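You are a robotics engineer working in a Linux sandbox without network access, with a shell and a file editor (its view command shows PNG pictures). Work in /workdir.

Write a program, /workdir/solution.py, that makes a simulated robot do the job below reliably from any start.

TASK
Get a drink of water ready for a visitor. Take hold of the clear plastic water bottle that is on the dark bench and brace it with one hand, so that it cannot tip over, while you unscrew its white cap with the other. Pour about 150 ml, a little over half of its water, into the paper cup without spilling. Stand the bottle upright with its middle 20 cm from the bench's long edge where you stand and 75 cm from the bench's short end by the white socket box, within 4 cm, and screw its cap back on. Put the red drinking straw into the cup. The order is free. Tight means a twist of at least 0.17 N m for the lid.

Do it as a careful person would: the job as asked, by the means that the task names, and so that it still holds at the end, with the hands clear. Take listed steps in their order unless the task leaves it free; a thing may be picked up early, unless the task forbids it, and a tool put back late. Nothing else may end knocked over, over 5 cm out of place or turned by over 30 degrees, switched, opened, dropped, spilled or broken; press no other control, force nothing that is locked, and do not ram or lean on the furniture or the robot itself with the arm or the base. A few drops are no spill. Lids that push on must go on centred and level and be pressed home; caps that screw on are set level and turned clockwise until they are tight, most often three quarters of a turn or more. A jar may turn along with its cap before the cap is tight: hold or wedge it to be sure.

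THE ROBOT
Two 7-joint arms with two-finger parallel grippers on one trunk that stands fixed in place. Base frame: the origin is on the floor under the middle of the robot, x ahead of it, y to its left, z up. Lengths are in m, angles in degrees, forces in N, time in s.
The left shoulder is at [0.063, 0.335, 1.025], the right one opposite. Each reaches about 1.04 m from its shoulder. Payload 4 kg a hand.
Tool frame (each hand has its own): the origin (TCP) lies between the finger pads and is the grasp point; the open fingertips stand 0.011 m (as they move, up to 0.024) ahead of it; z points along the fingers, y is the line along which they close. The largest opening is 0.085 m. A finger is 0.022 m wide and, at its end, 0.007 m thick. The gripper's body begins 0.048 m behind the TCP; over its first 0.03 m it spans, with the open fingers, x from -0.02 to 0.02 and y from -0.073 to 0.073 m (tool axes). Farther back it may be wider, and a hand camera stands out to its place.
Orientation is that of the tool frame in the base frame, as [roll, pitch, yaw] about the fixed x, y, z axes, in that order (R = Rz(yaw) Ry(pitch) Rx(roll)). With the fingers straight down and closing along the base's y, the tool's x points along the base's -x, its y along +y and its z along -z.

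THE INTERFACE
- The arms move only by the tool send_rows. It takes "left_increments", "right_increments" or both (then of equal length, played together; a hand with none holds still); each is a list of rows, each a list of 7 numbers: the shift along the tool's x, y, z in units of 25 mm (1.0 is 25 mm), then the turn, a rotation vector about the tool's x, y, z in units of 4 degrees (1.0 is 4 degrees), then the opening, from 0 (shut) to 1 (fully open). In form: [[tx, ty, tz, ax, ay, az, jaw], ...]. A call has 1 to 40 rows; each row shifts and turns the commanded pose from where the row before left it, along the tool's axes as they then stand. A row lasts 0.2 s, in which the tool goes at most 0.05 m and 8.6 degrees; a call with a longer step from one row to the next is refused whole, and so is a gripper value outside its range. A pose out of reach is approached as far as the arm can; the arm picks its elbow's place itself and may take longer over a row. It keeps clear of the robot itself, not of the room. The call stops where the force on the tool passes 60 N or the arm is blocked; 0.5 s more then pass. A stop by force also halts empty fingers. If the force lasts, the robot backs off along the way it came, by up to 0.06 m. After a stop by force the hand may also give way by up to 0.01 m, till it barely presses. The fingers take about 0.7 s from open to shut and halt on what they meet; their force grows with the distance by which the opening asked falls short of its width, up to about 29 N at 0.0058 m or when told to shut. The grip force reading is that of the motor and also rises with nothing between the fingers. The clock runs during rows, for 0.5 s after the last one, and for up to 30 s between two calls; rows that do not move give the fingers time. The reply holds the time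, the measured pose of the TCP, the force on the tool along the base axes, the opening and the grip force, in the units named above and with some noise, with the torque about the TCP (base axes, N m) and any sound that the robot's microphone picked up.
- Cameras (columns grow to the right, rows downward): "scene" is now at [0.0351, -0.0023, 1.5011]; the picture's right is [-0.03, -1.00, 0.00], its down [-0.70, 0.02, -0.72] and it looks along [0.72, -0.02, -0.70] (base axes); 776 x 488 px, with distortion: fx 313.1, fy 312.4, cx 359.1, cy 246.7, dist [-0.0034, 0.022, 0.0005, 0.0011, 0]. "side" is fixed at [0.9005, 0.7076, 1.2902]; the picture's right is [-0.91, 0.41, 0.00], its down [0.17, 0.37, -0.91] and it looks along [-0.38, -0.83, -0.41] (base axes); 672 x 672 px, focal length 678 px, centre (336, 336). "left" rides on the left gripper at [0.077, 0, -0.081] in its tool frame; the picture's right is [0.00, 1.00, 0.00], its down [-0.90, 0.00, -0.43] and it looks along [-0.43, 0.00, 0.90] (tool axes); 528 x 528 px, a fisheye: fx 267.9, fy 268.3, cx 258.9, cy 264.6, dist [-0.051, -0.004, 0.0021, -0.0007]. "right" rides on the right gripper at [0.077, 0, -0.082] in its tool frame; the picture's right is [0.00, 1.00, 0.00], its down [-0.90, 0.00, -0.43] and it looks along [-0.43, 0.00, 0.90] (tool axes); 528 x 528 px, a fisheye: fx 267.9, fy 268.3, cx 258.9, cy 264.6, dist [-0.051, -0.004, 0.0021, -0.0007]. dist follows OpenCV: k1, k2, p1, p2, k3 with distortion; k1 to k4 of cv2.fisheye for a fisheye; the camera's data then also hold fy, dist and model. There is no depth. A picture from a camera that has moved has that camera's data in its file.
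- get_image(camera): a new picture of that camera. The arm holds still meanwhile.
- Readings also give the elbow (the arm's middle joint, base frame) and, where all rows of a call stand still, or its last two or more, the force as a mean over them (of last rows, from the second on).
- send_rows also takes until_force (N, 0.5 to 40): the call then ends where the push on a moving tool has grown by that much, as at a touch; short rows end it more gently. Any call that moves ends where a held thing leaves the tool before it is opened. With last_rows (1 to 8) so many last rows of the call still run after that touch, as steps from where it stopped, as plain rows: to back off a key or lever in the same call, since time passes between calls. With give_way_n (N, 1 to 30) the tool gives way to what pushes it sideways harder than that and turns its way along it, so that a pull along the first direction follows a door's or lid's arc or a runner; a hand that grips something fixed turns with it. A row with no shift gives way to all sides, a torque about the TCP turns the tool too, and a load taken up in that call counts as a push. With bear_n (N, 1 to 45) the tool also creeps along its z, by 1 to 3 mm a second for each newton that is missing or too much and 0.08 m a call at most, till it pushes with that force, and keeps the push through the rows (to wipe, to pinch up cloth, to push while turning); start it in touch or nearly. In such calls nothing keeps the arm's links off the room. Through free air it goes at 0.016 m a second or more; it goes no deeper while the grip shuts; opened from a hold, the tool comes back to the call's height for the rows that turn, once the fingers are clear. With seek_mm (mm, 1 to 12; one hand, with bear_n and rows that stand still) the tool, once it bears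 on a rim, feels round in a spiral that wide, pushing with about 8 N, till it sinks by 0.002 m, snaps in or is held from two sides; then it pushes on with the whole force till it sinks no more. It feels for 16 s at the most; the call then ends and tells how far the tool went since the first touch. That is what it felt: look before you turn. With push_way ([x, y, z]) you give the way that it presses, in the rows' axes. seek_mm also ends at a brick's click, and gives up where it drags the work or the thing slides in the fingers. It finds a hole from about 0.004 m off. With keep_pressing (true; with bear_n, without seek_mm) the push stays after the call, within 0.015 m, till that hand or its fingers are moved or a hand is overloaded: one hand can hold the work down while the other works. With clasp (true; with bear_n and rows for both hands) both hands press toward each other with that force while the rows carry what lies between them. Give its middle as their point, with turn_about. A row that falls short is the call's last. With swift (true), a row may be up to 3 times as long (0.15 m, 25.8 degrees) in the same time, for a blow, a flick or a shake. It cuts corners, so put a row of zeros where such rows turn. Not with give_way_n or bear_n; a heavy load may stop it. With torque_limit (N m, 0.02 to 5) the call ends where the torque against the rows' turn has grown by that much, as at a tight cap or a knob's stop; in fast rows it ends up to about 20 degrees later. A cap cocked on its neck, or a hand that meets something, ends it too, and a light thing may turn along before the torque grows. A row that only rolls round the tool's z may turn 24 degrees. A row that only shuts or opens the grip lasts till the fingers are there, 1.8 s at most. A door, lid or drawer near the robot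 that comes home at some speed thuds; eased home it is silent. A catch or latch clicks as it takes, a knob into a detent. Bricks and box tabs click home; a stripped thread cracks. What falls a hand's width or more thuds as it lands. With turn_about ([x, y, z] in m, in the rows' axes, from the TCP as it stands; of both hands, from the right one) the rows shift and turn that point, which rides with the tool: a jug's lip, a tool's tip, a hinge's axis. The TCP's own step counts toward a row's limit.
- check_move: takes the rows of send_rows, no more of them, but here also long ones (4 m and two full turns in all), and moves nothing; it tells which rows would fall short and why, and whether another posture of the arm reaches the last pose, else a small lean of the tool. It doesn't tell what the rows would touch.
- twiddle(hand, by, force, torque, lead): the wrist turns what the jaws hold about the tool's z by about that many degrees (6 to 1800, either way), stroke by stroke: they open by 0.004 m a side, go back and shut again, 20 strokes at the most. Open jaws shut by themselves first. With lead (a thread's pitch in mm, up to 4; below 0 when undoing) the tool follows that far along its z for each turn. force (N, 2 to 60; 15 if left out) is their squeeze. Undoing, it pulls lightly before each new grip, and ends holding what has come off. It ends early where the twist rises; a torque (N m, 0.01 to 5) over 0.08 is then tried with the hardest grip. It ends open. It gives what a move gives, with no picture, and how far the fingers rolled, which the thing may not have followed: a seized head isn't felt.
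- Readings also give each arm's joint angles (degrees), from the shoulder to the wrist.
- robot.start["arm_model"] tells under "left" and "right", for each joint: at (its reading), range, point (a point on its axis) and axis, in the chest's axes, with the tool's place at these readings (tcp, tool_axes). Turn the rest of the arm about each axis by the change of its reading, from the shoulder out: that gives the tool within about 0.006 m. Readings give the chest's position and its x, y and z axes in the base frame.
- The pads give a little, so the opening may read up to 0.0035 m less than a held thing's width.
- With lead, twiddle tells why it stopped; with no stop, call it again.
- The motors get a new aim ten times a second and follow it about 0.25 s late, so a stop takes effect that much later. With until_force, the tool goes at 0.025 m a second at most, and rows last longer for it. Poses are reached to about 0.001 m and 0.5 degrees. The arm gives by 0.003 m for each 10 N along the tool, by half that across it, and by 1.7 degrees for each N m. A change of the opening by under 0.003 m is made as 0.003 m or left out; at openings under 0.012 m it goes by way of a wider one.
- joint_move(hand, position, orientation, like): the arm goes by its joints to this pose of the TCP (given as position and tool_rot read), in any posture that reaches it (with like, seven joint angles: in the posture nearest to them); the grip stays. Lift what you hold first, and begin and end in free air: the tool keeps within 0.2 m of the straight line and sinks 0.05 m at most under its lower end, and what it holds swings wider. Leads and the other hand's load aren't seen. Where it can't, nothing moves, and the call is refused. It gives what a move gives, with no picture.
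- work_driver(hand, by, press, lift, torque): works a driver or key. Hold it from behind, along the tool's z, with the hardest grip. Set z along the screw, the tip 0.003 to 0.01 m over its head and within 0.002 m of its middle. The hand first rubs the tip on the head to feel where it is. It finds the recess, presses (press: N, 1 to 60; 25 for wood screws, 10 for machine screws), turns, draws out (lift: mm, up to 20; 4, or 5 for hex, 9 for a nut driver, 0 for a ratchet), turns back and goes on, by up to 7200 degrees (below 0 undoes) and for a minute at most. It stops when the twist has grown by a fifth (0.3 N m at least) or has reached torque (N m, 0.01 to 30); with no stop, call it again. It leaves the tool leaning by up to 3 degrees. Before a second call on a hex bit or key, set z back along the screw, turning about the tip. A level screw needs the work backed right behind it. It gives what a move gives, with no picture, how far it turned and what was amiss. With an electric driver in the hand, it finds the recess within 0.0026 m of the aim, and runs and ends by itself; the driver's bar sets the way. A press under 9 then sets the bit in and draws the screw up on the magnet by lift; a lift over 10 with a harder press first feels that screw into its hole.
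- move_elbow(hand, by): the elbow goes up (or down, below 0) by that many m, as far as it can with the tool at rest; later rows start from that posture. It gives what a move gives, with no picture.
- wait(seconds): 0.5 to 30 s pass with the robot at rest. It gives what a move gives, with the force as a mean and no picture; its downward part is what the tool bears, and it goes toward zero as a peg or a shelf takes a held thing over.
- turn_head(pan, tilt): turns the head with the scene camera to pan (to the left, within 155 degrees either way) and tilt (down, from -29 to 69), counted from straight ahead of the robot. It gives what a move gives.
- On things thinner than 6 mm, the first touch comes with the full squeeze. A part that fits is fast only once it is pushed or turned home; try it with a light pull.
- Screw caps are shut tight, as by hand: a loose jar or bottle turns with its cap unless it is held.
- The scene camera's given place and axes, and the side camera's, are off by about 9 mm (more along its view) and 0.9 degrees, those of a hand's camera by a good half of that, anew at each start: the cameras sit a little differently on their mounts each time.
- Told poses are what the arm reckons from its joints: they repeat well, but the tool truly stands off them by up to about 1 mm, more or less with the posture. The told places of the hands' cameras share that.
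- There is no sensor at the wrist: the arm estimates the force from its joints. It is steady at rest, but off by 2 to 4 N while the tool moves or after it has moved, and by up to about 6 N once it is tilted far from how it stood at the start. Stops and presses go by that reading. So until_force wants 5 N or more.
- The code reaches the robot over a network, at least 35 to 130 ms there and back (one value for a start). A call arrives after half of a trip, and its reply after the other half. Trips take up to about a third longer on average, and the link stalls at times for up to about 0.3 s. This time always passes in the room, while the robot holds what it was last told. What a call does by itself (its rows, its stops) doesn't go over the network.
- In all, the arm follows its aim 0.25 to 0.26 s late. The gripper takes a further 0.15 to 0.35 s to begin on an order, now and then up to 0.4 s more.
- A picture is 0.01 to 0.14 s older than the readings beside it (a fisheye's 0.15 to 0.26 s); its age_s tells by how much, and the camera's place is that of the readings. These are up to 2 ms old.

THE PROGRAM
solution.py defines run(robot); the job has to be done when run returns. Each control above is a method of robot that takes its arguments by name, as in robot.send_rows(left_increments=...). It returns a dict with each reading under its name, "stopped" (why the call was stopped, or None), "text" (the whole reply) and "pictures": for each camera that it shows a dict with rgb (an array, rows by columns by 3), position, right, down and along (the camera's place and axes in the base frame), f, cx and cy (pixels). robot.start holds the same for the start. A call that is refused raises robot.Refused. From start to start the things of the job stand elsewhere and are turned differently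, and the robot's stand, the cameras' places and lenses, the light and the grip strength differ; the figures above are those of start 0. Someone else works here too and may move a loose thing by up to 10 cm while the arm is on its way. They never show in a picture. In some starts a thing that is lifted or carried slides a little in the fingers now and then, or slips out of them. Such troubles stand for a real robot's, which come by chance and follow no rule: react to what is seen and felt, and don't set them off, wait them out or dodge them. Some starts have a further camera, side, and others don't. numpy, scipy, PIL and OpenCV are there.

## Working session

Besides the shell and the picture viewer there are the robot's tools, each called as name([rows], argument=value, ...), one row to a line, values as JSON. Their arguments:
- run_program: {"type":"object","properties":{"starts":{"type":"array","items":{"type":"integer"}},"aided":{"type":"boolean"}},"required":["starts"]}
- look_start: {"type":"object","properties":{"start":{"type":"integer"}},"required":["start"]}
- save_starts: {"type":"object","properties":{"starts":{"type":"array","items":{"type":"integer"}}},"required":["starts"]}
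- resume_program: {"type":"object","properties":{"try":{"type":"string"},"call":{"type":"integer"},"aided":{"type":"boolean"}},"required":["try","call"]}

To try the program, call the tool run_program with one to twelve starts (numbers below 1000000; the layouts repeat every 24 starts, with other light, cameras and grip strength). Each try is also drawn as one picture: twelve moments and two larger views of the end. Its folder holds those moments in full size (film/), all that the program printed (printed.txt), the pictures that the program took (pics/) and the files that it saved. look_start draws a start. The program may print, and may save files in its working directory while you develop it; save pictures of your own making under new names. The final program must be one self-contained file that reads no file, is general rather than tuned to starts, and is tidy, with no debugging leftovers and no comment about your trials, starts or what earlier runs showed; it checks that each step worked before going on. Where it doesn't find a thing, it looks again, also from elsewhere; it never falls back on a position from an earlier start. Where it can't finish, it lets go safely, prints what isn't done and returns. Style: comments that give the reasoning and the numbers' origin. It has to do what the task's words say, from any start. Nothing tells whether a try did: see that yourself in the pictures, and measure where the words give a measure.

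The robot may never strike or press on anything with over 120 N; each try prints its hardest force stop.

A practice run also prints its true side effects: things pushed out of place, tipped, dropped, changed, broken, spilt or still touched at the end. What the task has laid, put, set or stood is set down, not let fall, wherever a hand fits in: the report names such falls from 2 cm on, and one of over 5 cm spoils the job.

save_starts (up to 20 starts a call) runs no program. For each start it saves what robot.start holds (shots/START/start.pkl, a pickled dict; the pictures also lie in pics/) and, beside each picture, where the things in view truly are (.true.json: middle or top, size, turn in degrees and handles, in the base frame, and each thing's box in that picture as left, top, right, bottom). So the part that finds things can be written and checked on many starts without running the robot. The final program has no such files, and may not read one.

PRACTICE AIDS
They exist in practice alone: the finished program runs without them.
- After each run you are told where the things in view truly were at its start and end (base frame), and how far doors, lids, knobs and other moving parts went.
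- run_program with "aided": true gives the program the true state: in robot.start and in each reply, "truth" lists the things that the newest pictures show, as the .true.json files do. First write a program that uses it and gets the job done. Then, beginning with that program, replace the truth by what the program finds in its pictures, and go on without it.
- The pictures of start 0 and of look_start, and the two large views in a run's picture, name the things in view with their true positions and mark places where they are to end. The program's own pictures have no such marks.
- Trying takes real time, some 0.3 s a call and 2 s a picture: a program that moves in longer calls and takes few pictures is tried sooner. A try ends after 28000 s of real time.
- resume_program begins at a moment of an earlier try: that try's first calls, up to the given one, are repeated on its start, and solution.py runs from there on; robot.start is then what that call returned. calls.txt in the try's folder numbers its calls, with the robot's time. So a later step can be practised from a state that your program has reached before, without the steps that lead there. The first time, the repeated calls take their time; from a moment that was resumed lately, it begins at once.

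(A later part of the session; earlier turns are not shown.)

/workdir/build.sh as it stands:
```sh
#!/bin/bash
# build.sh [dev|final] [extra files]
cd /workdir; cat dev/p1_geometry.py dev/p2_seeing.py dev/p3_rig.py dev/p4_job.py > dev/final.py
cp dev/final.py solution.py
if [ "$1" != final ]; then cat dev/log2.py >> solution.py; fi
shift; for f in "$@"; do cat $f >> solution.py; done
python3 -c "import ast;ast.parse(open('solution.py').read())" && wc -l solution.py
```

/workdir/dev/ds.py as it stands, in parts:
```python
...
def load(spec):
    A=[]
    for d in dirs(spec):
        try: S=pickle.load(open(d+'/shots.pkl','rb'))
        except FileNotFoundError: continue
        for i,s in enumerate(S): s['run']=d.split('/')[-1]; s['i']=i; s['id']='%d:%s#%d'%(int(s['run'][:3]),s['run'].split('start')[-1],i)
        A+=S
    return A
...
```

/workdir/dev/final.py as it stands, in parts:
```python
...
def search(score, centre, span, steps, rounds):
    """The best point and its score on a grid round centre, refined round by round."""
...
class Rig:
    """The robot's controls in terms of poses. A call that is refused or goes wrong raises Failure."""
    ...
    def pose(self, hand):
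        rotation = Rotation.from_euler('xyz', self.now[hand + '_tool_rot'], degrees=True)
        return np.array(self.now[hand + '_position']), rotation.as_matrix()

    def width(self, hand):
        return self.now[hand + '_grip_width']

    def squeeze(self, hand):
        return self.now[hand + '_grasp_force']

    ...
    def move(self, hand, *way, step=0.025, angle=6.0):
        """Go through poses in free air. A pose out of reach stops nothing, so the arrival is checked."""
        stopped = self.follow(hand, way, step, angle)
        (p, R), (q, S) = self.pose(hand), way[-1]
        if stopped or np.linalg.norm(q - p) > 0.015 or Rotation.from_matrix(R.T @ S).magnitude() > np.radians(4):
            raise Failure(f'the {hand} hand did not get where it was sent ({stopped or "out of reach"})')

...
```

```bash
cd /workdir; cat dev/p3_rig.py; cat dev/x_stick.py; cat dev/log2.py; cat dev/grips.py; ls runs | tail -20
```

```text
# ------------------------------------------------------------------------------------------------ moving

class Rig:
    """The robot's controls in terms of poses. A call that is refused or goes wrong raises Failure."""

    def __init__(self, robot):
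        self.robot = robot
        self.now = robot.start
        self.opening = dict.fromkeys(SHOULDER, FULL_OPEN)
        self.cameras = {}

    def call(self, name, **arguments):
        try:
            reply = getattr(self.robot, name)(**arguments)
        except self.robot.Refused as why:
            raise Failure(f'{name} was refused ({why})') from None
        if 'left_position' in reply:
            self.now = reply
        return reply

    def pose(self, hand):
        rotation = Rotation.from_euler('xyz', self.now[hand + '_tool_rot'], degrees=True)
        return np.array(self.now[hand + '_position']), rotation.as_matrix()

    def width(self, hand):
        return self.now[hand + '_grip_width']

    def squeeze(self, hand):
        return self.now[hand + '_grasp_force']

    def mean_squeeze(self, hand):
        """The mean of four readings of the grip force, since each has some 0.4 N of noise."""
        return np.mean([self.call('wait', seconds=0.5)[hand + '_grasp_force'] for _ in range(4)])

    def send(self, hand, rows, **options):
        rows = [[float(v) for v in row] + [self.opening[hand] / FULL_OPEN] for row in rows]
        return self.call('send_rows', **{hand + '_increments': rows}, **options)['stopped']

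    def follow(self, hand, way, step, angle, **options):
        """Go through poses in rows of at most that step and angle; tells why it was stopped, if it was."""
        poses = fill_in([self.pose(hand), *way], step, angle)
        rows = [np.r_[R.T @ (q - p) / 0.025, Rotation.from_matrix(R.T @ S).as_rotvec(degrees=True) / 4]
                for (p, R), (q, S) in zip(poses, poses[1:])]
        for part in np.array_split(rows, -(-len(rows) // 40)):
            stopped = self.send(hand, part, **options)
            if stopped:
                return stopped
        return None

    def move(self, hand, *way, step=0.025, angle=6.0):
        """Go through poses in free air. A pose out of reach stops nothing, so the arrival is checked."""
        stopped = self.follow(hand, way, step, angle)
        (p, R), (q, S) = self.pose(hand), way[-1]
        if stopped or np.linalg.norm(q - p) > 0.015 or Rotation.from_matrix(R.T @ S).magnitude() > np.radians(4):
            raise Failure(f'the {hand} hand did not get where it was sent ({stopped or "out of reach"})')

    def shift(self, hand, by, step=0.015):
        p, R = self.pose(hand)
        self.move(hand, (p + by, R), step=step)

    def lower(self, hand, height, force=6):
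        """Go gently straight down till something is touched, to that height at the most."""
        p, R = self.pose(hand)
        return self.follow(hand, [(at(p, height), R)], 0.003, 6, until_force=force)

    def travel(self, hand, pose, wrist=0):
        """A long way high over the bench: by the joints, so as to end in a known posture, or else by rows."""
        try:
            self.call('joint_move', hand=hand, position=pose[0].tolist(), like=posture(hand, pose, wrist)[0],
                      orientation=Rotation.from_matrix(pose[1]).as_euler('xyz', degrees=True).tolist())
        except Failure:
            self.move(hand, pose)

    def raise_elbow(self, hand):
        """Rows let the elbow drift down and outward, toward the things on the bench; this puts it back."""
        top, elbow = posture(hand, self.pose(hand))[1], np.array(self.now[hand + '_elbow'])
        if np.linalg.norm(top - elbow) > 0.08:
            self.call('move_elbow', hand=hand, by=float(top[2] - elbow[2] + 0.01))

    def grip(self, hand, opening):
        self.opening[hand] = opening
        self.send(hand, [np.zeros(6)])

    def look(self, hand, settle=0.5):
        """A hand camera's view. Its picture lags the readings by up to 0.26 s, so the arm rests first."""
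        self.call('wait', seconds=settle)
        picture = self.call('get_image', camera=hand)['pictures'][hand]
        if hand not in self.cameras and self.opening[hand] == FULL_OPEN:
            *correction, quality = calibrate(picture, self.pose(hand))
            if quality > 0.35:
                self.cameras[hand] = correction
        return View(picture, self.pose(hand), *self.cameras.get(hand, ()))



ASK,N=0.00605,80
def _run(robot):
    rig=Rig(robot); rig.opening['left']=0.025
    p0,R=rig.pose('left')
    def z(): return (rig.pose('left')[0][2]-BENCH_Z)*1000
    D=[];T=[]
    for k in range(N):
        rig.move('left',(at(p0+np.random.uniform(-0.001,0.001,3),0.0375),R),step=0.01)
        rig.lower('left',0.02); z0=z(); rig.shift('left',0.0015*UP)
        if z0>27.6: continue
        for j in range(15):
            rig.grip('left',ASK); f=rig.mean_squeeze('left'); D.append((j,rig.width('left')*1000,f))
            if f>1: break
            rig.grip('left',0.014)
        T.append(j+1)
        rig.grip('left',0.025)
    D=np.array(D); np.save('cycles.npy',D)
    print('closings needed',np.bincount(T))
    for w in np.unique(D[:,1].round(1)):
        m=np.isclose(D[:,1],w); print(w,m.sum(),D[m,2].mean().round(2),D[m,2].max().round(2))


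# ---- development only
import pickle, inspect, traceback
np.set_printoptions(precision=4, suppress=True, linewidth=200)
SHOTS = []; LOGF = open('log.txt', 'w'); TRUTH = {}; NCALL = [0]
def note(*a): print(*a, file=LOGF, flush=True)
def where():
    names = [f.function for f in inspect.stack(0)[2:]]
    return '<'.join(n for n in names if hasattr(Job, n) and not n.startswith('_'))
_call = Rig.call
def call(self, name, **arguments):
    NCALL[0] += 1
    try: reply = _call(self, name, **arguments)
    except Failure as e:
        note('   REFUSED', e); raise
    tag = where()
    if name == 'get_image':
        cam = arguments['camera']; fresh = {}
        for t in reply.get('truth', []):
            if t['name'] in ('water bottle', 'paper cup', 'lid', 'drinking straw', 'demo bench'):
                if t['name'] == 'water bottle' and t['centre'][1] < -0.55: continue
                TRUTH[t['name']] = fresh[t['name']] = t
        pic = dict(reply['pictures'][cam]); pic['rgb'] = cv2.imencode('.png', pic['rgb'][..., ::-1])[1].tobytes()
        SHOTS.append(dict(tag=tag, cam=cam, pic=pic, truth=dict(TRUTH), fresh=list(fresh), now={k: v for k, v in self.now.items() if k not in ('pictures', 'truth', 'text')}))
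        note('%3d pic' % NCALL[0], len(SHOTS) - 1, cam, tag, ' '.join('%s%s/%s' % (k[-3:], v['centre'], v['tilt']) for k, v in fresh.items() if 'centre' in v))
    elif name != 'wait':
        hand = arguments.get('hand') or ('left' if 'left_increments' in arguments else 'right')
        extra = [l for l in reply['text'].split('\n') if not l.startswith(('t:', 'left_', 'right_', 'chest', 'head', 'left joints', 'right joints'))]
        note('%3d' % NCALL[0], '%.1f' % reply['t'], name[:5], hand[0], tag.split('<')[0], reply[hand + '_position'], 'q', [round(q) for q in reply[hand + '_joint angles']], 'F', reply[hand + '_contact_force'], 'w', reply[hand + '_grip_width'], reply[hand + '_grasp_force'], ' | '.join(extra)[:200])
    return reply
Rig.call = call
def traced(f):
    def g(*a, **k):
        r = f(*a, **k)
        note('      >', f.__name__, str(r).replace('\n', ' ').replace('array', '').replace('np.float64', '')[:150]); return r
    g.__name__ = f.__name__
    return g
_seen = dict(SEEN)
for _n in 'calibrate find_border find_bottle grip_height find_top held_cap find_cap upside_down find_cup fit_lip water_in_cup find_straw held_straw'.split():
    _f = globals()[_n]; globals()[_n] = traced(_f)
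    if _f in _seen: SEEN[globals()[_n]] = _seen[_f]
_run = run
def run(robot):
    try: _run(robot)
    except Exception:
        note(traceback.format_exc()); raise
    finally: pickle.dump(SHOTS, open('shots.pkl', 'wb'))
import pickle,glob,sys
for f in sorted(glob.glob('/workdir/runs/%s_*/grips.pkl'%sys.argv[1])):
    o=pickle.load(open(f,'rb')); print(f)
    for key in dict.fromkeys((a,b) for a,b,c in o):
        T=[c for a,b,c in o if (a,b)==key]
        def fmt(c):
            w=[round(x[0]*1e4) for x in c]; f=max(x[1] for x in c)
            return ('%d'%w[-1] if max(w)-min(w)<6 else '>'.join(map(str,w)))+('(%.1f)'%f if f>0.55 else '')
        print(key,' '.join(fmt(c) for c in T))
073_start117
073_start118
073_start119
073_start120
073_start121
073_start122
073_start123
074_start115
075_start115
076_start115
077_start115
078_start115
079_start115
079_start139
079_start163
079_start187
080_start115
081_start116
082_start116
083_start116
```

```bash
cd /workdir; cat solution.py | tail -25; grep -n "pick_straw" runs/043_start200/log.txt | tail -20 | cut -c1-200; cat runs/083_start116/printed.txt; cat runs/082_start116/printed.txt
```

```text
def run(robot):
    s=robot.start
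    print(s['t'],s['left_position'],s['left_grip_width'],s['left_contact_force'])
    def grip(w):
        r=robot.send_rows(left_increments=[[0,0,0,0,0,0,w/0.085]])
        f=[robot.wait(seconds=0.5)['left_grasp_force'] for _ in range(3)]
        print(w,r['t'],r['left_grip_width'],r['left_grasp_force'],round(sum(f)/3,1),r['stopped'])
        return r['left_grasp_force']
    grip(0.014)
    for k in range(8):
        if grip(0.00605)>15: break
        grip(0.014)
248:212 373.9 joint l pick_straw [0.6313, 0.1905, 1.115] q [-4, 38, 0, 50, -35, 94, -88] F [-0.4, 2.3, 0.8] w 0.0499 0.0 
249:213 375.1 send_ l pick_straw [0.6313, 0.1905, 1.1151] q [-4, 38, 0, 50, -35, 94, -88] F [-0.2, 2.3, 0.7] w 0.0252 0.1 
250:215 pic 56 left pick_straw<put_straw tle[0.82, 0.153, 0.89]/0 cup[0.693, -0.074, 0.846]/0 raw[0.71, 0.137, 0.793]/90 lid[0.82, 0.153, 0.989]/0
258:222 382.1 joint l pick_straw [0.5883, 0.1893, 1.1163] q [1, 31, 1, 58, -25, 91, -91] F [1.7, 1.4, 0.7] w 0.0252 0.2 
259:223 382.9 send_ l pick_straw [0.5886, 0.1892, 1.1158] q [1, 31, 1, 58, -25, 91, -91] F [0.5, 0.9, 0.0] w 0.0252 0.1 
260:225 pic 59 left pick_straw<put_straw tle[0.82, 0.153, 0.89]/0 cup[0.693, -0.074, 0.846]/0 raw[0.71, 0.137, 0.793]/90 lid[0.82, 0.153, 0.989]/0
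262:226 387.3 send_ l pick_straw [0.6661, 0.19, 0.8849] q [1, 50, 0, 65, -27, 68, -79] F [-1.4, 2.2, -0.7] w 0.0252 0.0 
263:228 pic 60 left pick_straw<put_straw tle[0.82, 0.153, 0.89]/0 cup[0.693, -0.074, 0.846]/0 raw[0.71, 0.137, 0.793]/90 lid[0.82, 0.153, 0.989]/0
265:229 390.0 send_ l pick_straw [0.7085, 0.1899, 0.8275] q [1, 60, 0, 54, -28, 69, -79] F [0.7, 0.2, -0.2] w 0.0252 0.0 
266:230 391.8 send_ l pick_straw [0.7092, 0.1899, 0.8168] q [1, 61, 0, 54, -28, 68, -79] F [-0.9, 1.8, 1.7] w 0.0252 0.1 stopped in row 6 (left hand): the force on the tool changed by as much as was a
267:231 392.6 send_ l pick_straw [0.709, 0.19, 0.8175] q [1, 61, 0, 54, -28, 68, -79] F [-0.1, 1.9, 1.4] w 0.0252 0.0 
268:232 394.0 send_ l pick_straw [0.709, 0.19, 0.8177] q [1, 61, 0, 54, -28, 68, -79] F [-0.1, 1.9, 1.4] w 0.0024 27.7 
269:237 399.7 send_ l pick_straw [0.6889, 0.1904, 0.8479] q [1, 56, 0, 60, -28, 68, -78] F [1.8, 1.1, 1.2] w 0.0024 27.7 
270:238 402.7 send_ l pick_straw [0.5886, 0.1885, 1.116] q [2, 31, 2, 57, -26, 92, -91] F [0.3, 0.1, 0.3] w 0.0024 27.7 
319.4 [0.7626, 0.1894, 0.8172] 0.0252 [1.3, 0.7, 0.2]
0.014 320.6 0.0141 0.0 0.1 None
0.00605 324.9 0.0063 0.0 0.4 None
0.014 329.2 0.0137 0.1 0.0 None
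0.00605 333.6 0.0056 2.6 2.6 None
0.014 337.8 0.0141 0.0 0.1 None
0.00605 342.2 0.0063 0.6 0.6 None
0.014 346.5 0.0141 0.1 0.1 None
0.00605 350.8 0.0063 0.5 0.3 None
0.014 355.1 0.0144 0.1 0.1 None
0.00605 359.4 0.0067 0.1 0.1 None
0.014 363.7 0.0141 0.0 0.1 None
0.00605 368.1 0.0063 0.4 0.7 None
0.014 372.2 0.0141 0.1 0.1 None
0.00605 376.5 0.0063 0.3 0.3 None
0.014 380.8 0.0137 0.1 0.1 None
0.00605 385.1 0.0056 2.4 2.4 None
0.014 389.5 0.0141 0.0 0.1 None
348.4 None [('position', [0.7559, -0.2282, 0.9715]), ('tool_rot', [-179.5, -65.5, -39.6]), ('contact_force', [0.9, -0.5, -0.5]), ('grip_width', 0.0022), ('grasp_force', 32.1)]
[32.2, 32.6, 32.3, 32.0, 31.8, 31.8]
[([0.775, -0.243, 0.92], 179, -125.0)]
```

```bash
cd /workdir; cat > solution.py <<'EOF'
def run(robot):
    def grip(w):
        r=robot.send_rows(left_increments=[[0,0,0,0,0,0,w/0.085]])
        print(w,r['t'],r['left_grip_width'],r['left_grasp_force'],r['left_contact_force'],r['left_position'],r['stopped'])
        return r['left_grasp_force']
    grip(0.03); grip(0.025); grip(0.03); grip(0.025)
    for k in range(8):
        if grip(0.00605)>15: break
        grip(0.025)
EOF
python3 - <<'EOF'
import glob,re
first=later=0;cr=[]
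for f in sorted(glob.glob('/workdir/runs/*/log.txt')):
    prev=None
    for l in open(f):
        if 'send_ l pick_straw' in l:
            m=re.search(r' w ([\d.]+) ([-\d.]+)',l); w,g=float(m[1]),float(m[2])
            if prev is not None and w<0.0085 and prev>0.011:
                if prev>0.02: first+=1
                else: later+=1
                if g>8: cr.append((f,prev,w,g))
            prev=w
print(first,later); print(*cr,sep='\n')
EOF
```

```text
94 178
('/workdir/runs/017_start60/log.txt', 0.014, 0.0029, 19.3)
('/workdir/runs/043_start200/log.txt', 0.0252, 0.0024, 27.7)
```

resume_program(try="073_start116", call=182)

```text
start 116: the program ran to its end; ended at 343 s after 20 calls; force stops 0; side effects: none; picture: runs/084_start116/film.png
truly, at the start (base frame, m): water bottle middle [0.955, -0.125, 0.89], turned 151.0 degrees; paper cup middle [0.774, -0.247, 0.846], turned 120.0 degrees; demo bench top [1.04, 0.09, 0.79], turned -90.0 degrees; drinking straw middle [0.76, 0.137, 0.793], turned 0.0 degrees
truly, at the end (base frame, m): water bottle middle [0.854, 0.149, 0.89], turned -167.0 degrees; paper cup middle [0.774, -0.247, 0.846], turned 120.0 degrees; demo bench top [1.04, 0.09, 0.79], turned -90.0 degrees; drinking straw middle [0.762, 0.137, 0.793], turned -1.0 degrees; lid middle [0.854, 0.149, 0.988], turned 101.0 degrees; flag desk stand middle [0.975, 0.21, 0.806], turned -90.0 degrees; pin block middle [0.98, 0.08, 0.803], turned -90.0 degrees; flag desk stand middle [0.98, 0.3, 0.806], turned -90.0 degrees; locating pin middle [0.998, 0.107, 0.845], turned -90.0 degrees; locating pin middle [0.998, 0.089, 0.845], turned -90.0 degrees; locating pin middle [0.998, 0.071, 0.845], turned -90.0 degrees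; locating pin middle [0.998, 0.053, 0.845], turned -90.0 degrees; hex key middle [0.97, -0.03, 0.792], turned -10.0 degrees; kitchen scale tare button middle [1.094, 0.045, 0.809], slid to -0.0 (shut 0.0, open 0.002); bolt middle [1.115, 0.315, 0.803], turned 0.0 degrees; parts bin middle [1.115, 0.3, 0.822], turned -90.0 degrees
truly, parts that move: kitchen scale tare button slides from 0 (shut) to 2 (open) mm: -0 at the start, -0 to -0 on the way, -0 at the end
0.03 320.6 0.03 0.0 [1.2, 0.7, 0.2] [0.7626, 0.1894, 0.8173] None
0.025 321.6 0.0252 0.1 [1.3, 0.6, 0.4] [0.7626, 0.1894, 0.8173] None
0.03 322.7 0.03 0.1 [1.3, 0.6, 0.5] [0.7626, 0.1894, 0.8173] None
0.025 323.9 0.0252 0.0 [1.1, 0.5, 0.3] [0.7626, 0.1894, 0.8173] None
0.00605 325.0 0.0063 0.0 [1.3, 0.6, 0.3] [0.7626, 0.1894, 0.8173] None
0.025 326.2 0.0244 0.1 [1.4, 0.4, 0.2] [0.7626, 0.1894, 0.8173] None
0.00605 327.3 0.0056 2.2 [1.1, 0.6, 0.3] [0.7626, 0.1894, 0.8173] None
0.025 328.5 0.0248 0.2 [1.2, 0.6, 0.3] [0.7626, 0.1894, 0.8173] None
0.00605 329.6 0.0063 1.0 [1.4, 0.5, 0.3] [0.7626, 0.1894, 0.8173] None
0.025 330.8 0.0252 0.0 [1.2, 0.8, 0.3] [0.7626, 0.1894, 0.8173] None
0.00605 331.9 0.0063 0.4 [1.3, 0.7, 0.3] [0.7626, 0.1894, 0.8173] None
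0.025 333.1 0.0255 0.1 [1.2, 0.7, 0.4] [0.7626, 0.1894, 0.8173] None
0.00605 334.2 0.0067 0.0 [1.1, 0.5, 0.5] [0.7626, 0.1894, 0.8173] None
0.025 335.4 0.0248 0.1 [1.4, 0.6, 0.4] [0.7626, 0.1894, 0.8173] None
0.00605 336.6 0.0063 0.7 [1.2, 0.7, 0.3] [0.7626, 0.1894, 0.8173] None
0.025 337.9 0.0252 0.0 [1.3, 0.8, 0.3] [0.7626, 0.1894, 0.8173] None
0.00605 339.0 0.0063 0.5 [1.5, 0.7, 0.3] [0.7626, 0.1894, 0.8173] None
0.025 340.4 0.0255 0.1 [1.2, 0.6, 0.3] [0.7626, 0.1894, 0.8173] None
0.00605 341.8 0.0056 2.4 [1.3, 0.5, 0.2] [0.7626, 0.1894, 0.8173] None
0.025 342.9 0.0248 0.0 [1.4, 0.7, 0.1] [0.7626, 0.1894, 0.8173] None
```

```bash
cd /workdir; cat > solution.py <<'EOF'
def run(robot):
    def grip(w):
        r=robot.send_rows(left_increments=[[0,0,0,0,0,0,w/0.085]])
        print(w,r['t'],r['left_grip_width'],r['left_grasp_force'],r['left_contact_force'],r['left_position'],r['stopped'])
        return r['left_grasp_force']
    robot.wait(seconds=4.5)
    for k in range(3):
        if grip(0.00605)>15: break
        grip(0.025)
EOF
grep -n "pick_straw" runs/017_start60/log.txt | tail -14 | cut -c1-170; cat runs/081_start116/printed.txt | head; sed -n 175,186p runs/073_start116/calls.txt | cut -c1-300
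```

```text
183:159 305.6 send_ l pick_straw [0.6343, 0.1954, 1.1163] q [1, 39, 1, 43, -26, 97, -93] F [1.6, -0.2, -2.0] w 0.0252 0.0 
184:161 pic 43 left pick_straw<put_straw tle[0.857, 0.152, 0.89]/0 cup[0.733, -0.294, 0.846]/0 raw[0.76, 0.137, 0.793]/90 lid[0.857, 0.152, 0.989]/0
186:162 310.1 send_ l pick_straw [0.7169, 0.1905, 0.8865] q [1, 57, 1, 48, -27, 76, -83] F [0.1, -0.1, -0.4] w 0.0252 0.0 
187:164 pic 44 left pick_straw<put_straw tle[0.857, 0.152, 0.89]/0 cup[0.733, -0.294, 0.846]/0 raw[0.76, 0.137, 0.793]/90 lid[0.857, 0.152, 0.989]/0
189:165 313.0 send_ l pick_straw [0.7582, 0.1897, 0.8282] q [1, 69, 2, 33, -27, 79, -84] F [0.0, 0.4, -0.1] w 0.0252 0.0 
190:166 315.2 send_ l pick_straw [0.7585, 0.1903, 0.815] q [1, 70, 2, 34, -27, 78, -84] F [-0.3, 0.5, 1.2] w 0.0252 0.0 stopped in row 7 (left hand): the force on the too
191:167 316.0 send_ l pick_straw [0.7582, 0.1899, 0.816] q [1, 70, 2, 34, -27, 78, -84] F [0.2, 0.2, -0.5] w 0.0252 0.1 
192:168 317.6 send_ l pick_straw [0.7583, 0.1902, 0.8161] q [1, 70, 2, 34, -27, 78, -84] F [0.2, 0.3, -0.5] w 0.0068 0.0 
193:169 318.9 send_ l pick_straw [0.7583, 0.1902, 0.8161] q [1, 70, 2, 34, -27, 78, -84] F [0.1, 0.1, -0.4] w 0.0137 0.0 
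194:170 319.9 send_ l pick_straw [0.7583, 0.1902, 0.8161] q [1, 70, 2, 34, -27, 78, -84] F [0.3, 0.2, -0.5] w 0.006 0.9 
195:171 321.1 send_ l pick_straw [0.7583, 0.1902, 0.8161] q [1, 70, 2, 34, -27, 78, -84] F [0.3, 0.1, -0.5] w 0.014 0.1 
196:172 322.3 send_ l pick_straw [0.7583, 0.1902, 0.8161] q [1, 70, 2, 34, -27, 78, -84] F [0.1, 0.1, -0.7] w 0.0029 19.3 
197:173 323.7 send_ l pick_straw [0.738, 0.1897, 0.846] q [1, 64, 1, 42, -27, 76, -83] F [1.1, -0.2, -1.0] w 0.0023 18.4 
198:174 326.7 send_ l pick_straw [0.6348, 0.1967, 1.1161] q [1, 39, 2, 44, -26, 97, -93] F [0.0, 0.1, -1.4] w 0.0023 18.5 
321.0 None [('position', [0.7626, 0.1894, 0.8173]), ('tool_rot', [-180.0, 25.0, 90.0]), ('contact_force', [1.4, 0.6, 0.4]), ('mean force', [1.3, 0.59, 0.35]), ('grip_width', 0.0022), ('grasp_force', 32.3)]
[31.9, 32.3, 32.0, 32.0, 32.3, 32.2]
[([0.762, 0.137, 0.793], 90, -1.0)]
175 310.8 s wait
176 310.8 s get_image
177 314.0 s send_rows
178 315.1 s wait
179 315.1 s get_image
180 316.5 s send_rows
181 318.7 s send_rows
182 319.4 s send_rows
183 321.0 s send_rows
184 322.1 s wait
185 323.2 s wait
186 324.2 s wait
```

resume_program(try="073_start116", call=182)

```text
start 116: the program ran to its end; ended at 332 s after 7 calls; force stops 0; side effects: none; picture: runs/085_start116/film.png
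truly, at the start (base frame, m): water bottle middle [0.955, -0.125, 0.89], turned 151.0 degrees; paper cup middle [0.774, -0.247, 0.846], turned 120.0 degrees; demo bench top [1.04, 0.09, 0.79], turned -90.0 degrees; drinking straw middle [0.76, 0.137, 0.793], turned 0.0 degrees
truly, at the end (base frame, m): water bottle middle [0.854, 0.149, 0.89], turned -167.0 degrees; paper cup middle [0.774, -0.247, 0.846], turned 120.0 degrees; demo bench top [1.04, 0.09, 0.79], turned -90.0 degrees; drinking straw middle [0.762, 0.137, 0.793], turned -1.0 degrees; lid middle [0.854, 0.149, 0.988], turned 101.0 degrees; flag desk stand middle [0.975, 0.21, 0.806], turned -90.0 degrees; pin block middle [0.98, 0.08, 0.803], turned -90.0 degrees; flag desk stand middle [0.98, 0.3, 0.806], turned -90.0 degrees; locating pin middle [0.998, 0.107, 0.845], turned -90.0 degrees; locating pin middle [0.998, 0.089, 0.845], turned -90.0 degrees; locating pin middle [0.998, 0.071, 0.845], turned -90.0 degrees; locating pin middle [0.998, 0.053, 0.845], turned -90.0 degrees; hex key middle [0.97, -0.03, 0.792], turned -10.0 degrees; kitchen scale tare button middle [1.094, 0.045, 0.809], slid to -0.0 (shut 0.0, open 0.002); bolt middle [1.115, 0.315, 0.803], turned 0.0 degrees; parts bin middle [1.115, 0.3, 0.822], turned -90.0 degrees
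truly, parts that move: kitchen scale tare button slides from 0 (shut) to 2 (open) mm: -0 at the start, -0 to -0 on the way, -0 at the end
0.00605 325.7 0.0063 0.8 [1.3, 0.6, 0.3] [0.7626, 0.1894, 0.8172] None
0.025 326.8 0.0244 0.1 [1.4, 0.6, 0.4] [0.7626, 0.1894, 0.8172] None
0.00605 328.0 0.0056 2.5 [1.1, 0.7, 0.3] [0.7626, 0.1894, 0.8172] None
0.025 329.4 0.0248 0.1 [1.2, 0.8, 0.2] [0.7626, 0.1894, 0.8172] None
0.00605 330.5 0.0063 0.4 [1.3, 0.5, 0.3] [0.7626, 0.1894, 0.8172] None
0.025 331.7 0.0252 0.1 [1.3, 0.7, 0.3] [0.7626, 0.1894, 0.8172] None
```

```bash
cd /workdir; cat > solution.py <<'EOF'
import time
def run(robot):
    def grip(w):
        r=robot.send_rows(left_increments=[[0,0,0,0,0,0,w/0.085]])
        print(w,r['t'],r['left_grip_width'],r['left_grasp_force'],r['left_contact_force'],r['left_position'],r['stopped'])
        return r['left_grasp_force']
    time.sleep(0.13)
    for k in range(3):
        if grip(0.00605)>15: break
        grip(0.025)
EOF
```

```text
(no output)
```

resume_program(try="073_start116", call=182)

```text
start 116: the program ran to its end; ended at 327 s after 6 calls; force stops 0; side effects: none; picture: runs/086_start116/film.png
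truly, at the start (base frame, m): water bottle middle [0.955, -0.125, 0.89], turned 151.0 degrees; paper cup middle [0.774, -0.247, 0.846], turned 120.0 degrees; demo bench top [1.04, 0.09, 0.79], turned -90.0 degrees; drinking straw middle [0.76, 0.137, 0.793], turned 0.0 degrees
truly, at the end (base frame, m): water bottle middle [0.854, 0.149, 0.89], turned -167.0 degrees; paper cup middle [0.774, -0.247, 0.846], turned 120.0 degrees; demo bench top [1.04, 0.09, 0.79], turned -90.0 degrees; drinking straw middle [0.762, 0.137, 0.793], turned -1.0 degrees; lid middle [0.854, 0.149, 0.988], turned 101.0 degrees; flag desk stand middle [0.975, 0.21, 0.806], turned -90.0 degrees; pin block middle [0.98, 0.08, 0.803], turned -90.0 degrees; flag desk stand middle [0.98, 0.3, 0.806], turned -90.0 degrees; locating pin middle [0.998, 0.107, 0.845], turned -90.0 degrees; locating pin middle [0.998, 0.089, 0.845], turned -90.0 degrees; locating pin middle [0.998, 0.071, 0.845], turned -90.0 degrees; locating pin middle [0.998, 0.053, 0.845], turned -90.0 degrees; hex key middle [0.97, -0.03, 0.792], turned -10.0 degrees; kitchen scale tare button middle [1.094, 0.045, 0.809], slid to -0.0 (shut 0.0, open 0.002); bolt middle [1.115, 0.315, 0.803], turned 0.0 degrees; parts bin middle [1.115, 0.3, 0.822], turned -90.0 degrees
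truly, parts that move: kitchen scale tare button slides from 0 (shut) to 2 (open) mm: -0 at the start, -0 to -0 on the way, -0 at the end
0.00605 320.9 0.0063 0.4 [1.3, 0.7, 0.2] [0.7626, 0.1894, 0.8173] None
0.025 322.2 0.0244 0.1 [1.3, 0.5, 0.5] [0.7626, 0.1894, 0.8173] None
0.00605 323.4 0.0056 2.8 [1.2, 0.6, 0.3] [0.7626, 0.1894, 0.8173] None
0.025 324.7 0.0248 0.0 [1.2, 0.6, 0.3] [0.7626, 0.1894, 0.8173] None
0.00605 325.9 0.0063 0.4 [1.3, 0.7, 0.3] [0.7626, 0.1894, 0.8173] None
0.025 327.1 0.0252 0.1 [1.3, 0.4, 0.3] [0.7626, 0.1894, 0.8173] None
```

```bash
cd /workdir; for r in 017_start60 043_start200; do echo $r; grep -E "send_ l (rest_cap|park_left|sight_top|fetch)" runs/$r/log.txt | awk '{for(i=1;i<=NF;i++) if($i=="w") print $(i+1),$(i+2)}' | sort | uniq -c | sort -k3 -n | tail -3; done; ls runs/073_start116; ls runs | grep -c start; ls runs/*/cycles.npy
```

```text
017_start60
      1 0.0312 26.9
      1 0.0312 27.0
      1 0.0312 27.1
043_start200
      1 0.0312 36.9
      1 0.0312 37.0
      1 0.0312 37.2
calls.txt
film
film.png
pics
printed.txt
solution.py
206
runs/047_start200/cycles.npy
runs/052_start200/cycles.npy
runs/053_start200/cycles.npy
```

```bash
cd /workdir; cat > dev/x_crush.py <<'EOF'


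import time
N=100
def _run(robot):
    rig=Rig(robot); rig.opening['left']=0.025
    p0,R=rig.pose('left'); rng=np.random.default_rng(1)
    conds=[(0.025,0.003,0.00605),(0.025,0.0,0.00605),(0.014,0.003,0.00605),(0.025,0.003,0.0085)]
    out={c:[] for c in conds}; side=0
    for k in range(N):
        for c in conds:
            wide,off,ask=c
            rig.grip('left',wide)
            if off:
                side=off if side<=0 else 0
                rig.move('left',(p0+side*R[:,1],R))
            time.sleep(rng.uniform(0,0.1))
            t=rig.now['t']; rig.grip('left',ask)
            out[c].append((rig.width('left')*1000,rig.squeeze('left'),rig.now['t']-t))
    for c,D in out.items():
        D=np.array(D); print(c,len(D),'touch',(D[:,1]>0.9).sum(),'widths',dict(zip(*np.unique(D[:,0].round(1),return_counts=True))))
        print('   crush',[(k,*d.round(1).tolist()) for k,d in enumerate(D) if d[1]>6])
EOF
./build.sh dev dev/x_crush.py
```

```text
1432 solution.py
```

resume_program(try="073_start116", call=182)

```text
start 116: the program ran to its end; ended at 1522 s after 1100 calls; force stops 0; side effects: straw broken; picture: runs/087_start116/film.png
truly, at the start (base frame, m): water bottle middle [0.955, -0.125, 0.89], turned 151.0 degrees; paper cup middle [0.774, -0.247, 0.846], turned 120.0 degrees; demo bench top [1.04, 0.09, 0.79], turned -90.0 degrees; drinking straw middle [0.76, 0.137, 0.793], turned 0.0 degrees
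truly, at the end (base frame, m): water bottle middle [0.854, 0.149, 0.89], turned -167.0 degrees; paper cup middle [0.774, -0.247, 0.846], turned 120.0 degrees; demo bench top [1.04, 0.09, 0.79], turned -90.0 degrees; drinking straw middle [0.756, 0.136, 0.791], turned 172.0 degrees; lid middle [0.854, 0.149, 0.988], turned 101.0 degrees; flag desk stand middle [0.975, 0.21, 0.806], turned -90.0 degrees; pin block middle [0.98, 0.08, 0.803], turned -90.0 degrees; flag desk stand middle [0.98, 0.3, 0.806], turned -90.0 degrees; locating pin middle [0.998, 0.107, 0.845], turned -90.0 degrees; locating pin middle [0.998, 0.089, 0.845], turned -90.0 degrees; locating pin middle [0.998, 0.071, 0.845], turned -90.0 degrees; locating pin middle [0.998, 0.053, 0.845], turned -90.0 degrees; hex key middle [0.97, -0.03, 0.792], turned -10.0 degrees; kitchen scale tare button middle [1.094, 0.045, 0.809], slid to -0.0 (shut 0.0, open 0.002); bolt middle [1.115, 0.315, 0.803], turned 0.0 degrees; parts bin middle [1.115, 0.3, 0.822], turned -90.0 degrees
truly, parts that move: kitchen scale tare button slides from 0 (shut) to 2 (open) mm: -0 at the start, -0 to -0 on the way, -0 at the end
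(0.025, 0.003, 0.00605) 100 touch 13 widths {np.float64(5.2): np.int64(11), np.float64(5.6): np.int64(7), np.float64(5.9): np.int64(16), np.float64(6.3): np.int64(47), np.float64(6.7): np.int64(19)}
   crush []
(0.025, 0.0, 0.00605) 100 touch 7 widths {np.float64(5.2): np.int64(10), np.float64(5.6): np.int64(10), np.float64(5.9): np.int64(21), np.float64(6.3): np.int64(36), np.float64(6.7): np.int64(23)}
   crush []
(0.014, 0.003, 0.00605) 100 touch 25 widths {np.float64(2.2): np.int64(1), np.float64(5.2): np.int64(8), np.float64(5.6): np.int64(25), np.float64(5.9): np.int64(31), np.float64(6.3): np.int64(22), np.float64(6.7): np.int64(13)}
   crush []
(0.025, 0.003, 0.0085) 100 touch 0 widths {np.float64(7.8): np.int64(11), np.float64(8.1): np.int64(43), np.float64(8.5): np.int64(18), np.float64(8.9): np.int64(10), np.float64(9.2): np.int64(13), np.float64(9.6): np.int64(5)}
   crush []
```

```bash
cd /workdir; grep -n " w 0.00[0-4]" runs/087_start116/log.txt | cut -c1-170; n=$(grep -n " w 0.0022" runs/087_start116/log.txt | head -1 | cut -d: -f1); sed -n "$((n-14)),$((n+24))p" runs/087_start116/log.txt | cut -c1-170
```

```text
415:415 771.5 send_ l  [0.7657, 0.1898, 0.8174] q [1, 71, 1, 31, -26, 79, -86] F [0.6, 0.9, -0.7] w 0.0022 0.0 
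401 755.9 send_ l  [0.7655, 0.1893, 0.8167] q [1, 71, 0, 30, -26, 80, -85] F [0.3, -0.2, 0.4] w 0.0063 0.7 
402 757.4 send_ l  [0.7655, 0.1893, 0.8168] q [1, 71, 0, 30, -26, 80, -85] F [0.3, -0.1, 0.6] w 0.0144 0.1 
403 758.2 send_ l  [0.7625, 0.1895, 0.818] q [1, 70, 0, 33, -26, 78, -85] F [0.6, -0.6, -0.5] w 0.0144 0.1 
404 759.4 send_ l  [0.7626, 0.1893, 0.8172] q [1, 70, 0, 33, -26, 78, -85] F [1.5, -0.5, 0.0] w 0.0067 0.1 
405 760.5 send_ l  [0.7626, 0.1893, 0.8173] q [1, 70, 0, 33, -26, 78, -85] F [1.2, -0.4, -0.2] w 0.0248 0.1 
406 761.2 send_ l  [0.7656, 0.1891, 0.8176] q [1, 71, 1, 30, -26, 80, -86] F [0.4, 1.3, -0.2] w 0.0248 0.1 
407 762.5 send_ l  [0.7655, 0.1891, 0.8174] q [1, 71, 1, 30, -26, 80, -86] F [0.4, 1.3, 0.0] w 0.0081 0.1 
408 763.8 send_ l  [0.7655, 0.1891, 0.8175] q [1, 71, 1, 30, -26, 80, -86] F [0.3, 1.2, 0.0] w 0.0248 0.1 
409 764.6 send_ l  [0.7626, 0.1894, 0.8167] q [1, 70, 0, 33, -26, 78, -85] F [1.8, 1.9, 1.0] w 0.0248 0.1 
410 765.8 send_ l  [0.7627, 0.1894, 0.8168] q [1, 70, 0, 33, -26, 78, -85] F [1.7, 1.7, 0.9] w 0.0063 0.7 
411 767.0 send_ l  [0.7627, 0.1894, 0.8168] q [1, 70, 0, 33, -26, 78, -85] F [1.7, 1.7, 0.9] w 0.0252 0.0 
412 768.1 send_ l  [0.7627, 0.1894, 0.8168] q [1, 70, 0, 33, -26, 78, -85] F [1.8, 1.6, 1.1] w 0.0063 0.1 
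413 769.3 send_ l  [0.7627, 0.1894, 0.8168] q [1, 70, 0, 33, -26, 78, -85] F [1.7, 1.8, 1.1] w 0.0144 0.1 
414 770.0 send_ l  [0.7661, 0.1892, 0.8172] q [1, 71, 0, 31, -26, 79, -86] F [0.7, 1.1, 0.8] w 0.0144 0.0 
415 771.5 send_ l  [0.7657, 0.1898, 0.8174] q [1, 71, 1, 31, -26, 79, -86] F [0.6, 0.9, -0.7] w 0.0022 0.0 
416 772.6 send_ l  [0.7656, 0.1897, 0.8175] q [1, 71, 1, 31, -26, 79, -86] F [0.5, 0.2, -0.7] w 0.0252 0.2 
417 773.4 send_ l  [0.7627, 0.1888, 0.8173] q [1, 70, 0, 33, -26, 78, -85] F [-0.5, 0.7, 0.3] w 0.0252 0.0 
418 774.6 send_ l  [0.7627, 0.1898, 0.8173] q [1, 70, 0, 32, -26, 79, -85] F [-0.1, 0.1, 0.7] w 0.0085 0.1 
419 775.8 send_ l  [0.7627, 0.1898, 0.8172] q [1, 70, 0, 32, -26, 79, -85] F [0.1, 0.0, 0.7] w 0.0252 0.1 
420 776.5 send_ l  [0.7652, 0.1886, 0.8166] q [1, 71, 1, 31, -26, 79, -86] F [0.8, -1.3, -0.1] w 0.0252 0.1 
421 777.7 send_ l  [0.7662, 0.1884, 0.8168] q [1, 71, 0, 31, -26, 79, -85] F [1.2, -1.5, -0.1] w 0.0067 0.1 
422 778.9 send_ l  [0.765, 0.1889, 0.8166] q [1, 71, 0, 32, -26, 78, -85] F [1.2, -1.5, -0.8] w 0.0248 0.2 
423 780.3 send_ l  [0.766, 0.1887, 0.8171] q [1, 71, 0, 31, -26, 79, -85] F [1.7, -0.8, -1.7] w 0.0052 0.0 
424 781.6 send_ l  [0.766, 0.1887, 0.8171] q [1, 71, 0, 31, -26, 79, -85] F [1.6, -0.6, -1.7] w 0.0144 0.1 
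425 782.4 send_ l  [0.7625, 0.1901, 0.8168] q [1, 70, 0, 33, -26, 78, -85] F [2.7, -1.4, -1.8] w 0.0144 0.0 
426 783.6 send_ l  [0.7625, 0.1901, 0.8169] q [1, 70, 0, 33, -26, 78, -85] F [2.6, -1.4, -1.8] w 0.0067 0.2 
427 784.7 send_ l  [0.7625, 0.1901, 0.8169] q [1, 70, 0, 33, -26, 78, -85] F [2.6, -1.6, -1.7] w 0.0248 0.2 
428 785.5 send_ l  [0.7652, 0.189, 0.8176] q [1, 71, 1, 30, -26, 80, -86] F [0.3, 0.2, -0.7] w 0.0248 0.1 
429 786.7 send_ l  [0.7654, 0.1891, 0.8177] q [1, 71, 1, 30, -26, 80, -86] F [0.2, -0.1, -0.6] w 0.0078 0.1 
430 787.9 send_ l  [0.7654, 0.1891, 0.8177] q [1, 71, 1, 30, -26, 80, -86] F [0.2, 0.2, -0.6] w 0.0248 0.1 
431 788.6 send_ l  [0.7622, 0.1889, 0.8168] q [1, 70, 0, 32, -26, 79, -85] F [1.1, -1.3, -0.6] w 0.0248 0.1 
432 789.8 send_ l  [0.7624, 0.1889, 0.8172] q [1, 70, 0, 32, -26, 79, -85] F [1.2, -1.4, -0.4] w 0.0052 0.0 
433 791.2 send_ l  [0.7624, 0.1889, 0.8172] q [1, 70, 0, 32, -26, 79, -85] F [1.1, -1.5, -0.5] w 0.0252 0.2 
434 792.6 send_ l  [0.7624, 0.1889, 0.8172] q [1, 70, 0, 32, -26, 79, -85] F [1.2, -1.4, -0.5] w 0.0067 0.1 
435 793.8 send_ l  [0.7624, 0.1889, 0.8172] q [1, 70, 0, 32, -26, 79, -85] F [1.1, -1.4, -0.4] w 0.0137 0.0 
436 794.5 send_ l  [0.7659, 0.19, 0.8172] q [1, 71, 1, 31, -26, 79, -86] F [0.6, -0.4, -0.7] w 0.0137 0.1 
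437 795.7 send_ l  [0.7659, 0.1899, 0.8171] q [1, 71, 1, 31, -26, 79, -86] F [0.7, -0.5, -0.9] w 0.0056 0.0 
438 796.8 send_ l  [0.7659, 0.1899, 0.8171] q [1, 71, 1, 31, -26, 79, -86] F [0.6, -0.4, -0.7] w 0.0248 0.0 
439 797.6 send_ l  [0.7629, 0.19, 0.8174] q [1, 70, 0, 32, -26, 79, -85] F [0.6, -0.5, 0.0] w 0.0248 0.1 
```

```bash
cd /workdir; cat > dev/x_one.py <<'EOF'
def run(robot):
    def grip(w):
        r=robot.send_rows(left_increments=[[0,0,0,0,0,0,w/0.085]])
        print(w,r['t'],r['left_grip_width'],r['left_grasp_force'],r['left_contact_force'],r['left_position'],r['stopped'])
        return r['left_grasp_force']
    grip(ASK)
    r=robot.wait(seconds=1); print(r['left_grip_width'],r['left_grasp_force'])
EOF
sed 's/ASK/0.0085/' dev/x_one.py > solution.py; python3 -c "
import numpy as np
for r in ('047','052','053'):
    D=np.load('runs/%s_start200/cycles.npy'%r); print(r,D.shape,D[:,-1].max())
"; head -414 runs/087_start116/log.txt | awk '{for(i=1;i<=NF;i++) if($i=="w" && $(i+1)<0.007) {n[$(i+1)]++; s[$(i+1)]+=$(i+2)}} END{for(k in n) print k,n[k],s[k]/n[k]}' | sort
```

```text
047 (300, 5) 3.1
052 (1517, 3) 2.3499999999999996
053 (231, 3) 2.6
0.0056 10 2.77
0.0059 21 2.48571
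0.0063 60 0.701667
0.0067 22 0.218182
```

resume_program(try="073_start116", call=182)

```text
start 116: the program ran to its end; ended at 322 s after 2 calls; force stops 0; side effects: none; picture: runs/088_start116/film.png
truly, at the start (base frame, m): water bottle middle [0.955, -0.125, 0.89], turned 151.0 degrees; paper cup middle [0.774, -0.247, 0.846], turned 120.0 degrees; demo bench top [1.04, 0.09, 0.79], turned -90.0 degrees; drinking straw middle [0.76, 0.137, 0.793], turned 0.0 degrees
truly, at the end (base frame, m): water bottle middle [0.854, 0.149, 0.89], turned -167.0 degrees; paper cup middle [0.774, -0.247, 0.846], turned 120.0 degrees; demo bench top [1.04, 0.09, 0.79], turned -90.0 degrees; drinking straw middle [0.762, 0.137, 0.793], turned -1.0 degrees; lid middle [0.854, 0.149, 0.988], turned 101.0 degrees; flag desk stand middle [0.975, 0.21, 0.806], turned -90.0 degrees; pin block middle [0.98, 0.08, 0.803], turned -90.0 degrees; flag desk stand middle [0.98, 0.3, 0.806], turned -90.0 degrees; locating pin middle [0.998, 0.107, 0.845], turned -90.0 degrees; locating pin middle [0.998, 0.089, 0.845], turned -90.0 degrees; locating pin middle [0.998, 0.071, 0.845], turned -90.0 degrees; locating pin middle [0.998, 0.053, 0.845], turned -90.0 degrees; hex key middle [0.97, -0.03, 0.792], turned -10.0 degrees; kitchen scale tare button middle [1.094, 0.045, 0.809], slid to -0.0 (shut 0.0, open 0.002); bolt middle [1.115, 0.315, 0.803], turned 0.0 degrees; parts bin middle [1.115, 0.3, 0.822], turned -90.0 degrees
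truly, parts that move: kitchen scale tare button slides from 0 (shut) to 2 (open) mm: -0 at the start, -0 to -0 on the way, -0 at the end
0.0085 320.8 0.0085 0.0 [1.2, 0.6, 0.4] [0.7626, 0.1894, 0.8173] None
0.0085 0.1
```

```bash
cd /workdir; sed 's/ASK/0.00605/' dev/x_one.py > solution.py; python3 -c "
import numpy as np
for r in ('052','053'):
    D=np.load('runs/%s_start200/cycles.npy'%r); print(r,[(w,int((D[:,1].round(1)==w).sum()),D[D[:,1].round(1)==w,2].mean().round(1)) for w in np.unique(D[:,1].round(1)).tolist()]); print((D[:,0]==0).sum())
"; tail -22 runs/052_start200/solution.py | head -8
```

```text
052 [(5.6, 14, np.float64(1.8)), (6.0, 131, np.float64(1.2)), (6.5, 759, np.float64(0.6)), (6.7, 225, np.float64(0.1)), (7.2, 388, np.float64(0.1))]
117
053 [(5.6, 49, np.float64(2.3)), (6.0, 28, np.float64(2.0)), (6.5, 103, np.float64(0.7)), (6.7, 51, np.float64(0.5))]
79
    finally: pickle.dump(SHOTS, open('shots.pkl', 'wb'))

ASK,N=0.0063,120
def _run(robot):
    rig=Rig(robot); rig.opening['left']=0.025
    p0,R=rig.pose('left')
    def z(): return (rig.pose('left')[0][2]-BENCH_Z)*1000
    D=[];T=[]
```

resume_program(try="073_start116", call=182)

```text
start 116: the program ran to its end; ended at 323 s after 2 calls; force stops 0; side effects: straw broken; straw is still touched; picture: runs/089_start116/film.png
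truly, at the start (base frame, m): water bottle middle [0.955, -0.125, 0.89], turned 151.0 degrees; paper cup middle [0.774, -0.247, 0.846], turned 120.0 degrees; demo bench top [1.04, 0.09, 0.79], turned -90.0 degrees; drinking straw middle [0.76, 0.137, 0.793], turned 0.0 degrees
truly, at the end (base frame, m): water bottle middle [0.854, 0.149, 0.89], turned -167.0 degrees; paper cup middle [0.774, -0.247, 0.846], turned 120.0 degrees; demo bench top [1.04, 0.09, 0.79], turned -90.0 degrees; drinking straw middle [0.761, 0.137, 0.793], turned -1.0 degrees; lid middle [0.854, 0.149, 0.988], turned 101.0 degrees; flag desk stand middle [0.975, 0.21, 0.806], turned -90.0 degrees; pin block middle [0.98, 0.08, 0.803], turned -90.0 degrees; flag desk stand middle [0.98, 0.3, 0.806], turned -90.0 degrees; locating pin middle [0.998, 0.107, 0.845], turned -90.0 degrees; locating pin middle [0.998, 0.089, 0.845], turned -90.0 degrees; locating pin middle [0.998, 0.071, 0.845], turned -90.0 degrees; locating pin middle [0.998, 0.053, 0.845], turned -90.0 degrees; hex key middle [0.97, -0.03, 0.792], turned -10.0 degrees; kitchen scale tare button middle [1.094, 0.045, 0.809], slid to -0.0 (shut 0.0, open 0.002); bolt middle [1.115, 0.315, 0.803], turned 0.0 degrees; parts bin middle [1.115, 0.3, 0.822], turned -90.0 degrees
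truly, parts that move: kitchen scale tare button slides from 0 (shut) to 2 (open) mm: -0 at the start, -0 to -0 on the way, -0 at the end
0.00605 321.0 0.0022 32.2 [1.4, 0.6, 0.4] [0.7626, 0.1894, 0.8173] None
0.0022 32.6
```

```bash
cd /workdir; sed 's/ASK/0.0072/' dev/x_one.py > solution.py
```

```text
(no output)
```

resume_program(try="073_start116", call=182)

```text
start 116: the program ran to its end; ended at 322 s after 2 calls; force stops 0; side effects: straw is still touched; picture: runs/090_start116/film.png
truly, at the start (base frame, m): water bottle middle [0.955, -0.125, 0.89], turned 151.0 degrees; paper cup middle [0.774, -0.247, 0.846], turned 120.0 degrees; demo bench top [1.04, 0.09, 0.79], turned -90.0 degrees; drinking straw middle [0.76, 0.137, 0.793], turned 0.0 degrees
truly, at the end (base frame, m): water bottle middle [0.854, 0.149, 0.89], turned -167.0 degrees; paper cup middle [0.774, -0.247, 0.846], turned 120.0 degrees; demo bench top [1.04, 0.09, 0.79], turned -90.0 degrees; drinking straw middle [0.762, 0.137, 0.793], turned -1.0 degrees; lid middle [0.854, 0.149, 0.988], turned 101.0 degrees; flag desk stand middle [0.975, 0.21, 0.806], turned -90.0 degrees; pin block middle [0.98, 0.08, 0.803], turned -90.0 degrees; flag desk stand middle [0.98, 0.3, 0.806], turned -90.0 degrees; locating pin middle [0.998, 0.107, 0.845], turned -90.0 degrees; locating pin middle [0.998, 0.089, 0.845], turned -90.0 degrees; locating pin middle [0.998, 0.071, 0.845], turned -90.0 degrees; locating pin middle [0.998, 0.053, 0.845], turned -90.0 degrees; hex key middle [0.97, -0.03, 0.792], turned -10.0 degrees; kitchen scale tare button middle [1.094, 0.045, 0.809], slid to -0.0 (shut 0.0, open 0.002); bolt middle [1.115, 0.315, 0.803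], turned 0.0 degrees; parts bin middle [1.115, 0.3, 0.822], turned -90.0 degrees
truly, parts that move: kitchen scale tare button slides from 0 (shut) to 2 (open) mm: -0 at the start, -0 to -0 on the way, -0 at the end
0.0072 320.8 0.0063 0.4 [1.3, 0.6, 0.5] [0.7626, 0.1894, 0.8173] None
0.0063 0.8
```

```bash
cd /workdir; sed 's/ASK/0.0064/' dev/x_one.py > solution.py
```

```text
(no output)
```

resume_program(try="073_start116", call=182)

```text
start 116: the program ran to its end; ended at 322 s after 2 calls; force stops 0; side effects: straw is still touched; picture: runs/091_start116/film.png
truly, at the start (base frame, m): water bottle middle [0.955, -0.125, 0.89], turned 151.0 degrees; paper cup middle [0.774, -0.247, 0.846], turned 120.0 degrees; demo bench top [1.04, 0.09, 0.79], turned -90.0 degrees; drinking straw middle [0.76, 0.137, 0.793], turned 0.0 degrees
truly, at the end (base frame, m): water bottle middle [0.854, 0.149, 0.89], turned -167.0 degrees; paper cup middle [0.774, -0.247, 0.846], turned 120.0 degrees; demo bench top [1.04, 0.09, 0.79], turned -90.0 degrees; drinking straw middle [0.762, 0.137, 0.793], turned -1.0 degrees; lid middle [0.854, 0.149, 0.988], turned 101.0 degrees; flag desk stand middle [0.975, 0.21, 0.806], turned -90.0 degrees; pin block middle [0.98, 0.08, 0.803], turned -90.0 degrees; flag desk stand middle [0.98, 0.3, 0.806], turned -90.0 degrees; locating pin middle [0.998, 0.107, 0.845], turned -90.0 degrees; locating pin middle [0.998, 0.089, 0.845], turned -90.0 degrees; locating pin middle [0.998, 0.071, 0.845], turned -90.0 degrees; locating pin middle [0.998, 0.053, 0.845], turned -90.0 degrees; hex key middle [0.97, -0.03, 0.792], turned -10.0 degrees; kitchen scale tare button middle [1.094, 0.045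, 0.809], slid to -0.0 (shut 0.0, open 0.002); bolt middle [1.115, 0.315, 0.803], turned 0.0 degrees; parts bin middle [1.115, 0.3, 0.822], turned -90.0 degrees
truly, parts that move: kitchen scale tare button slides from 0 (shut) to 2 (open) mm: -0 at the start, -0 to -0 on the way, -0 at the end
0.0064 320.8 0.0063 0.4 [1.3, 0.6, 0.5] [0.7626, 0.1894, 0.8173] None
0.0063 0.8
```

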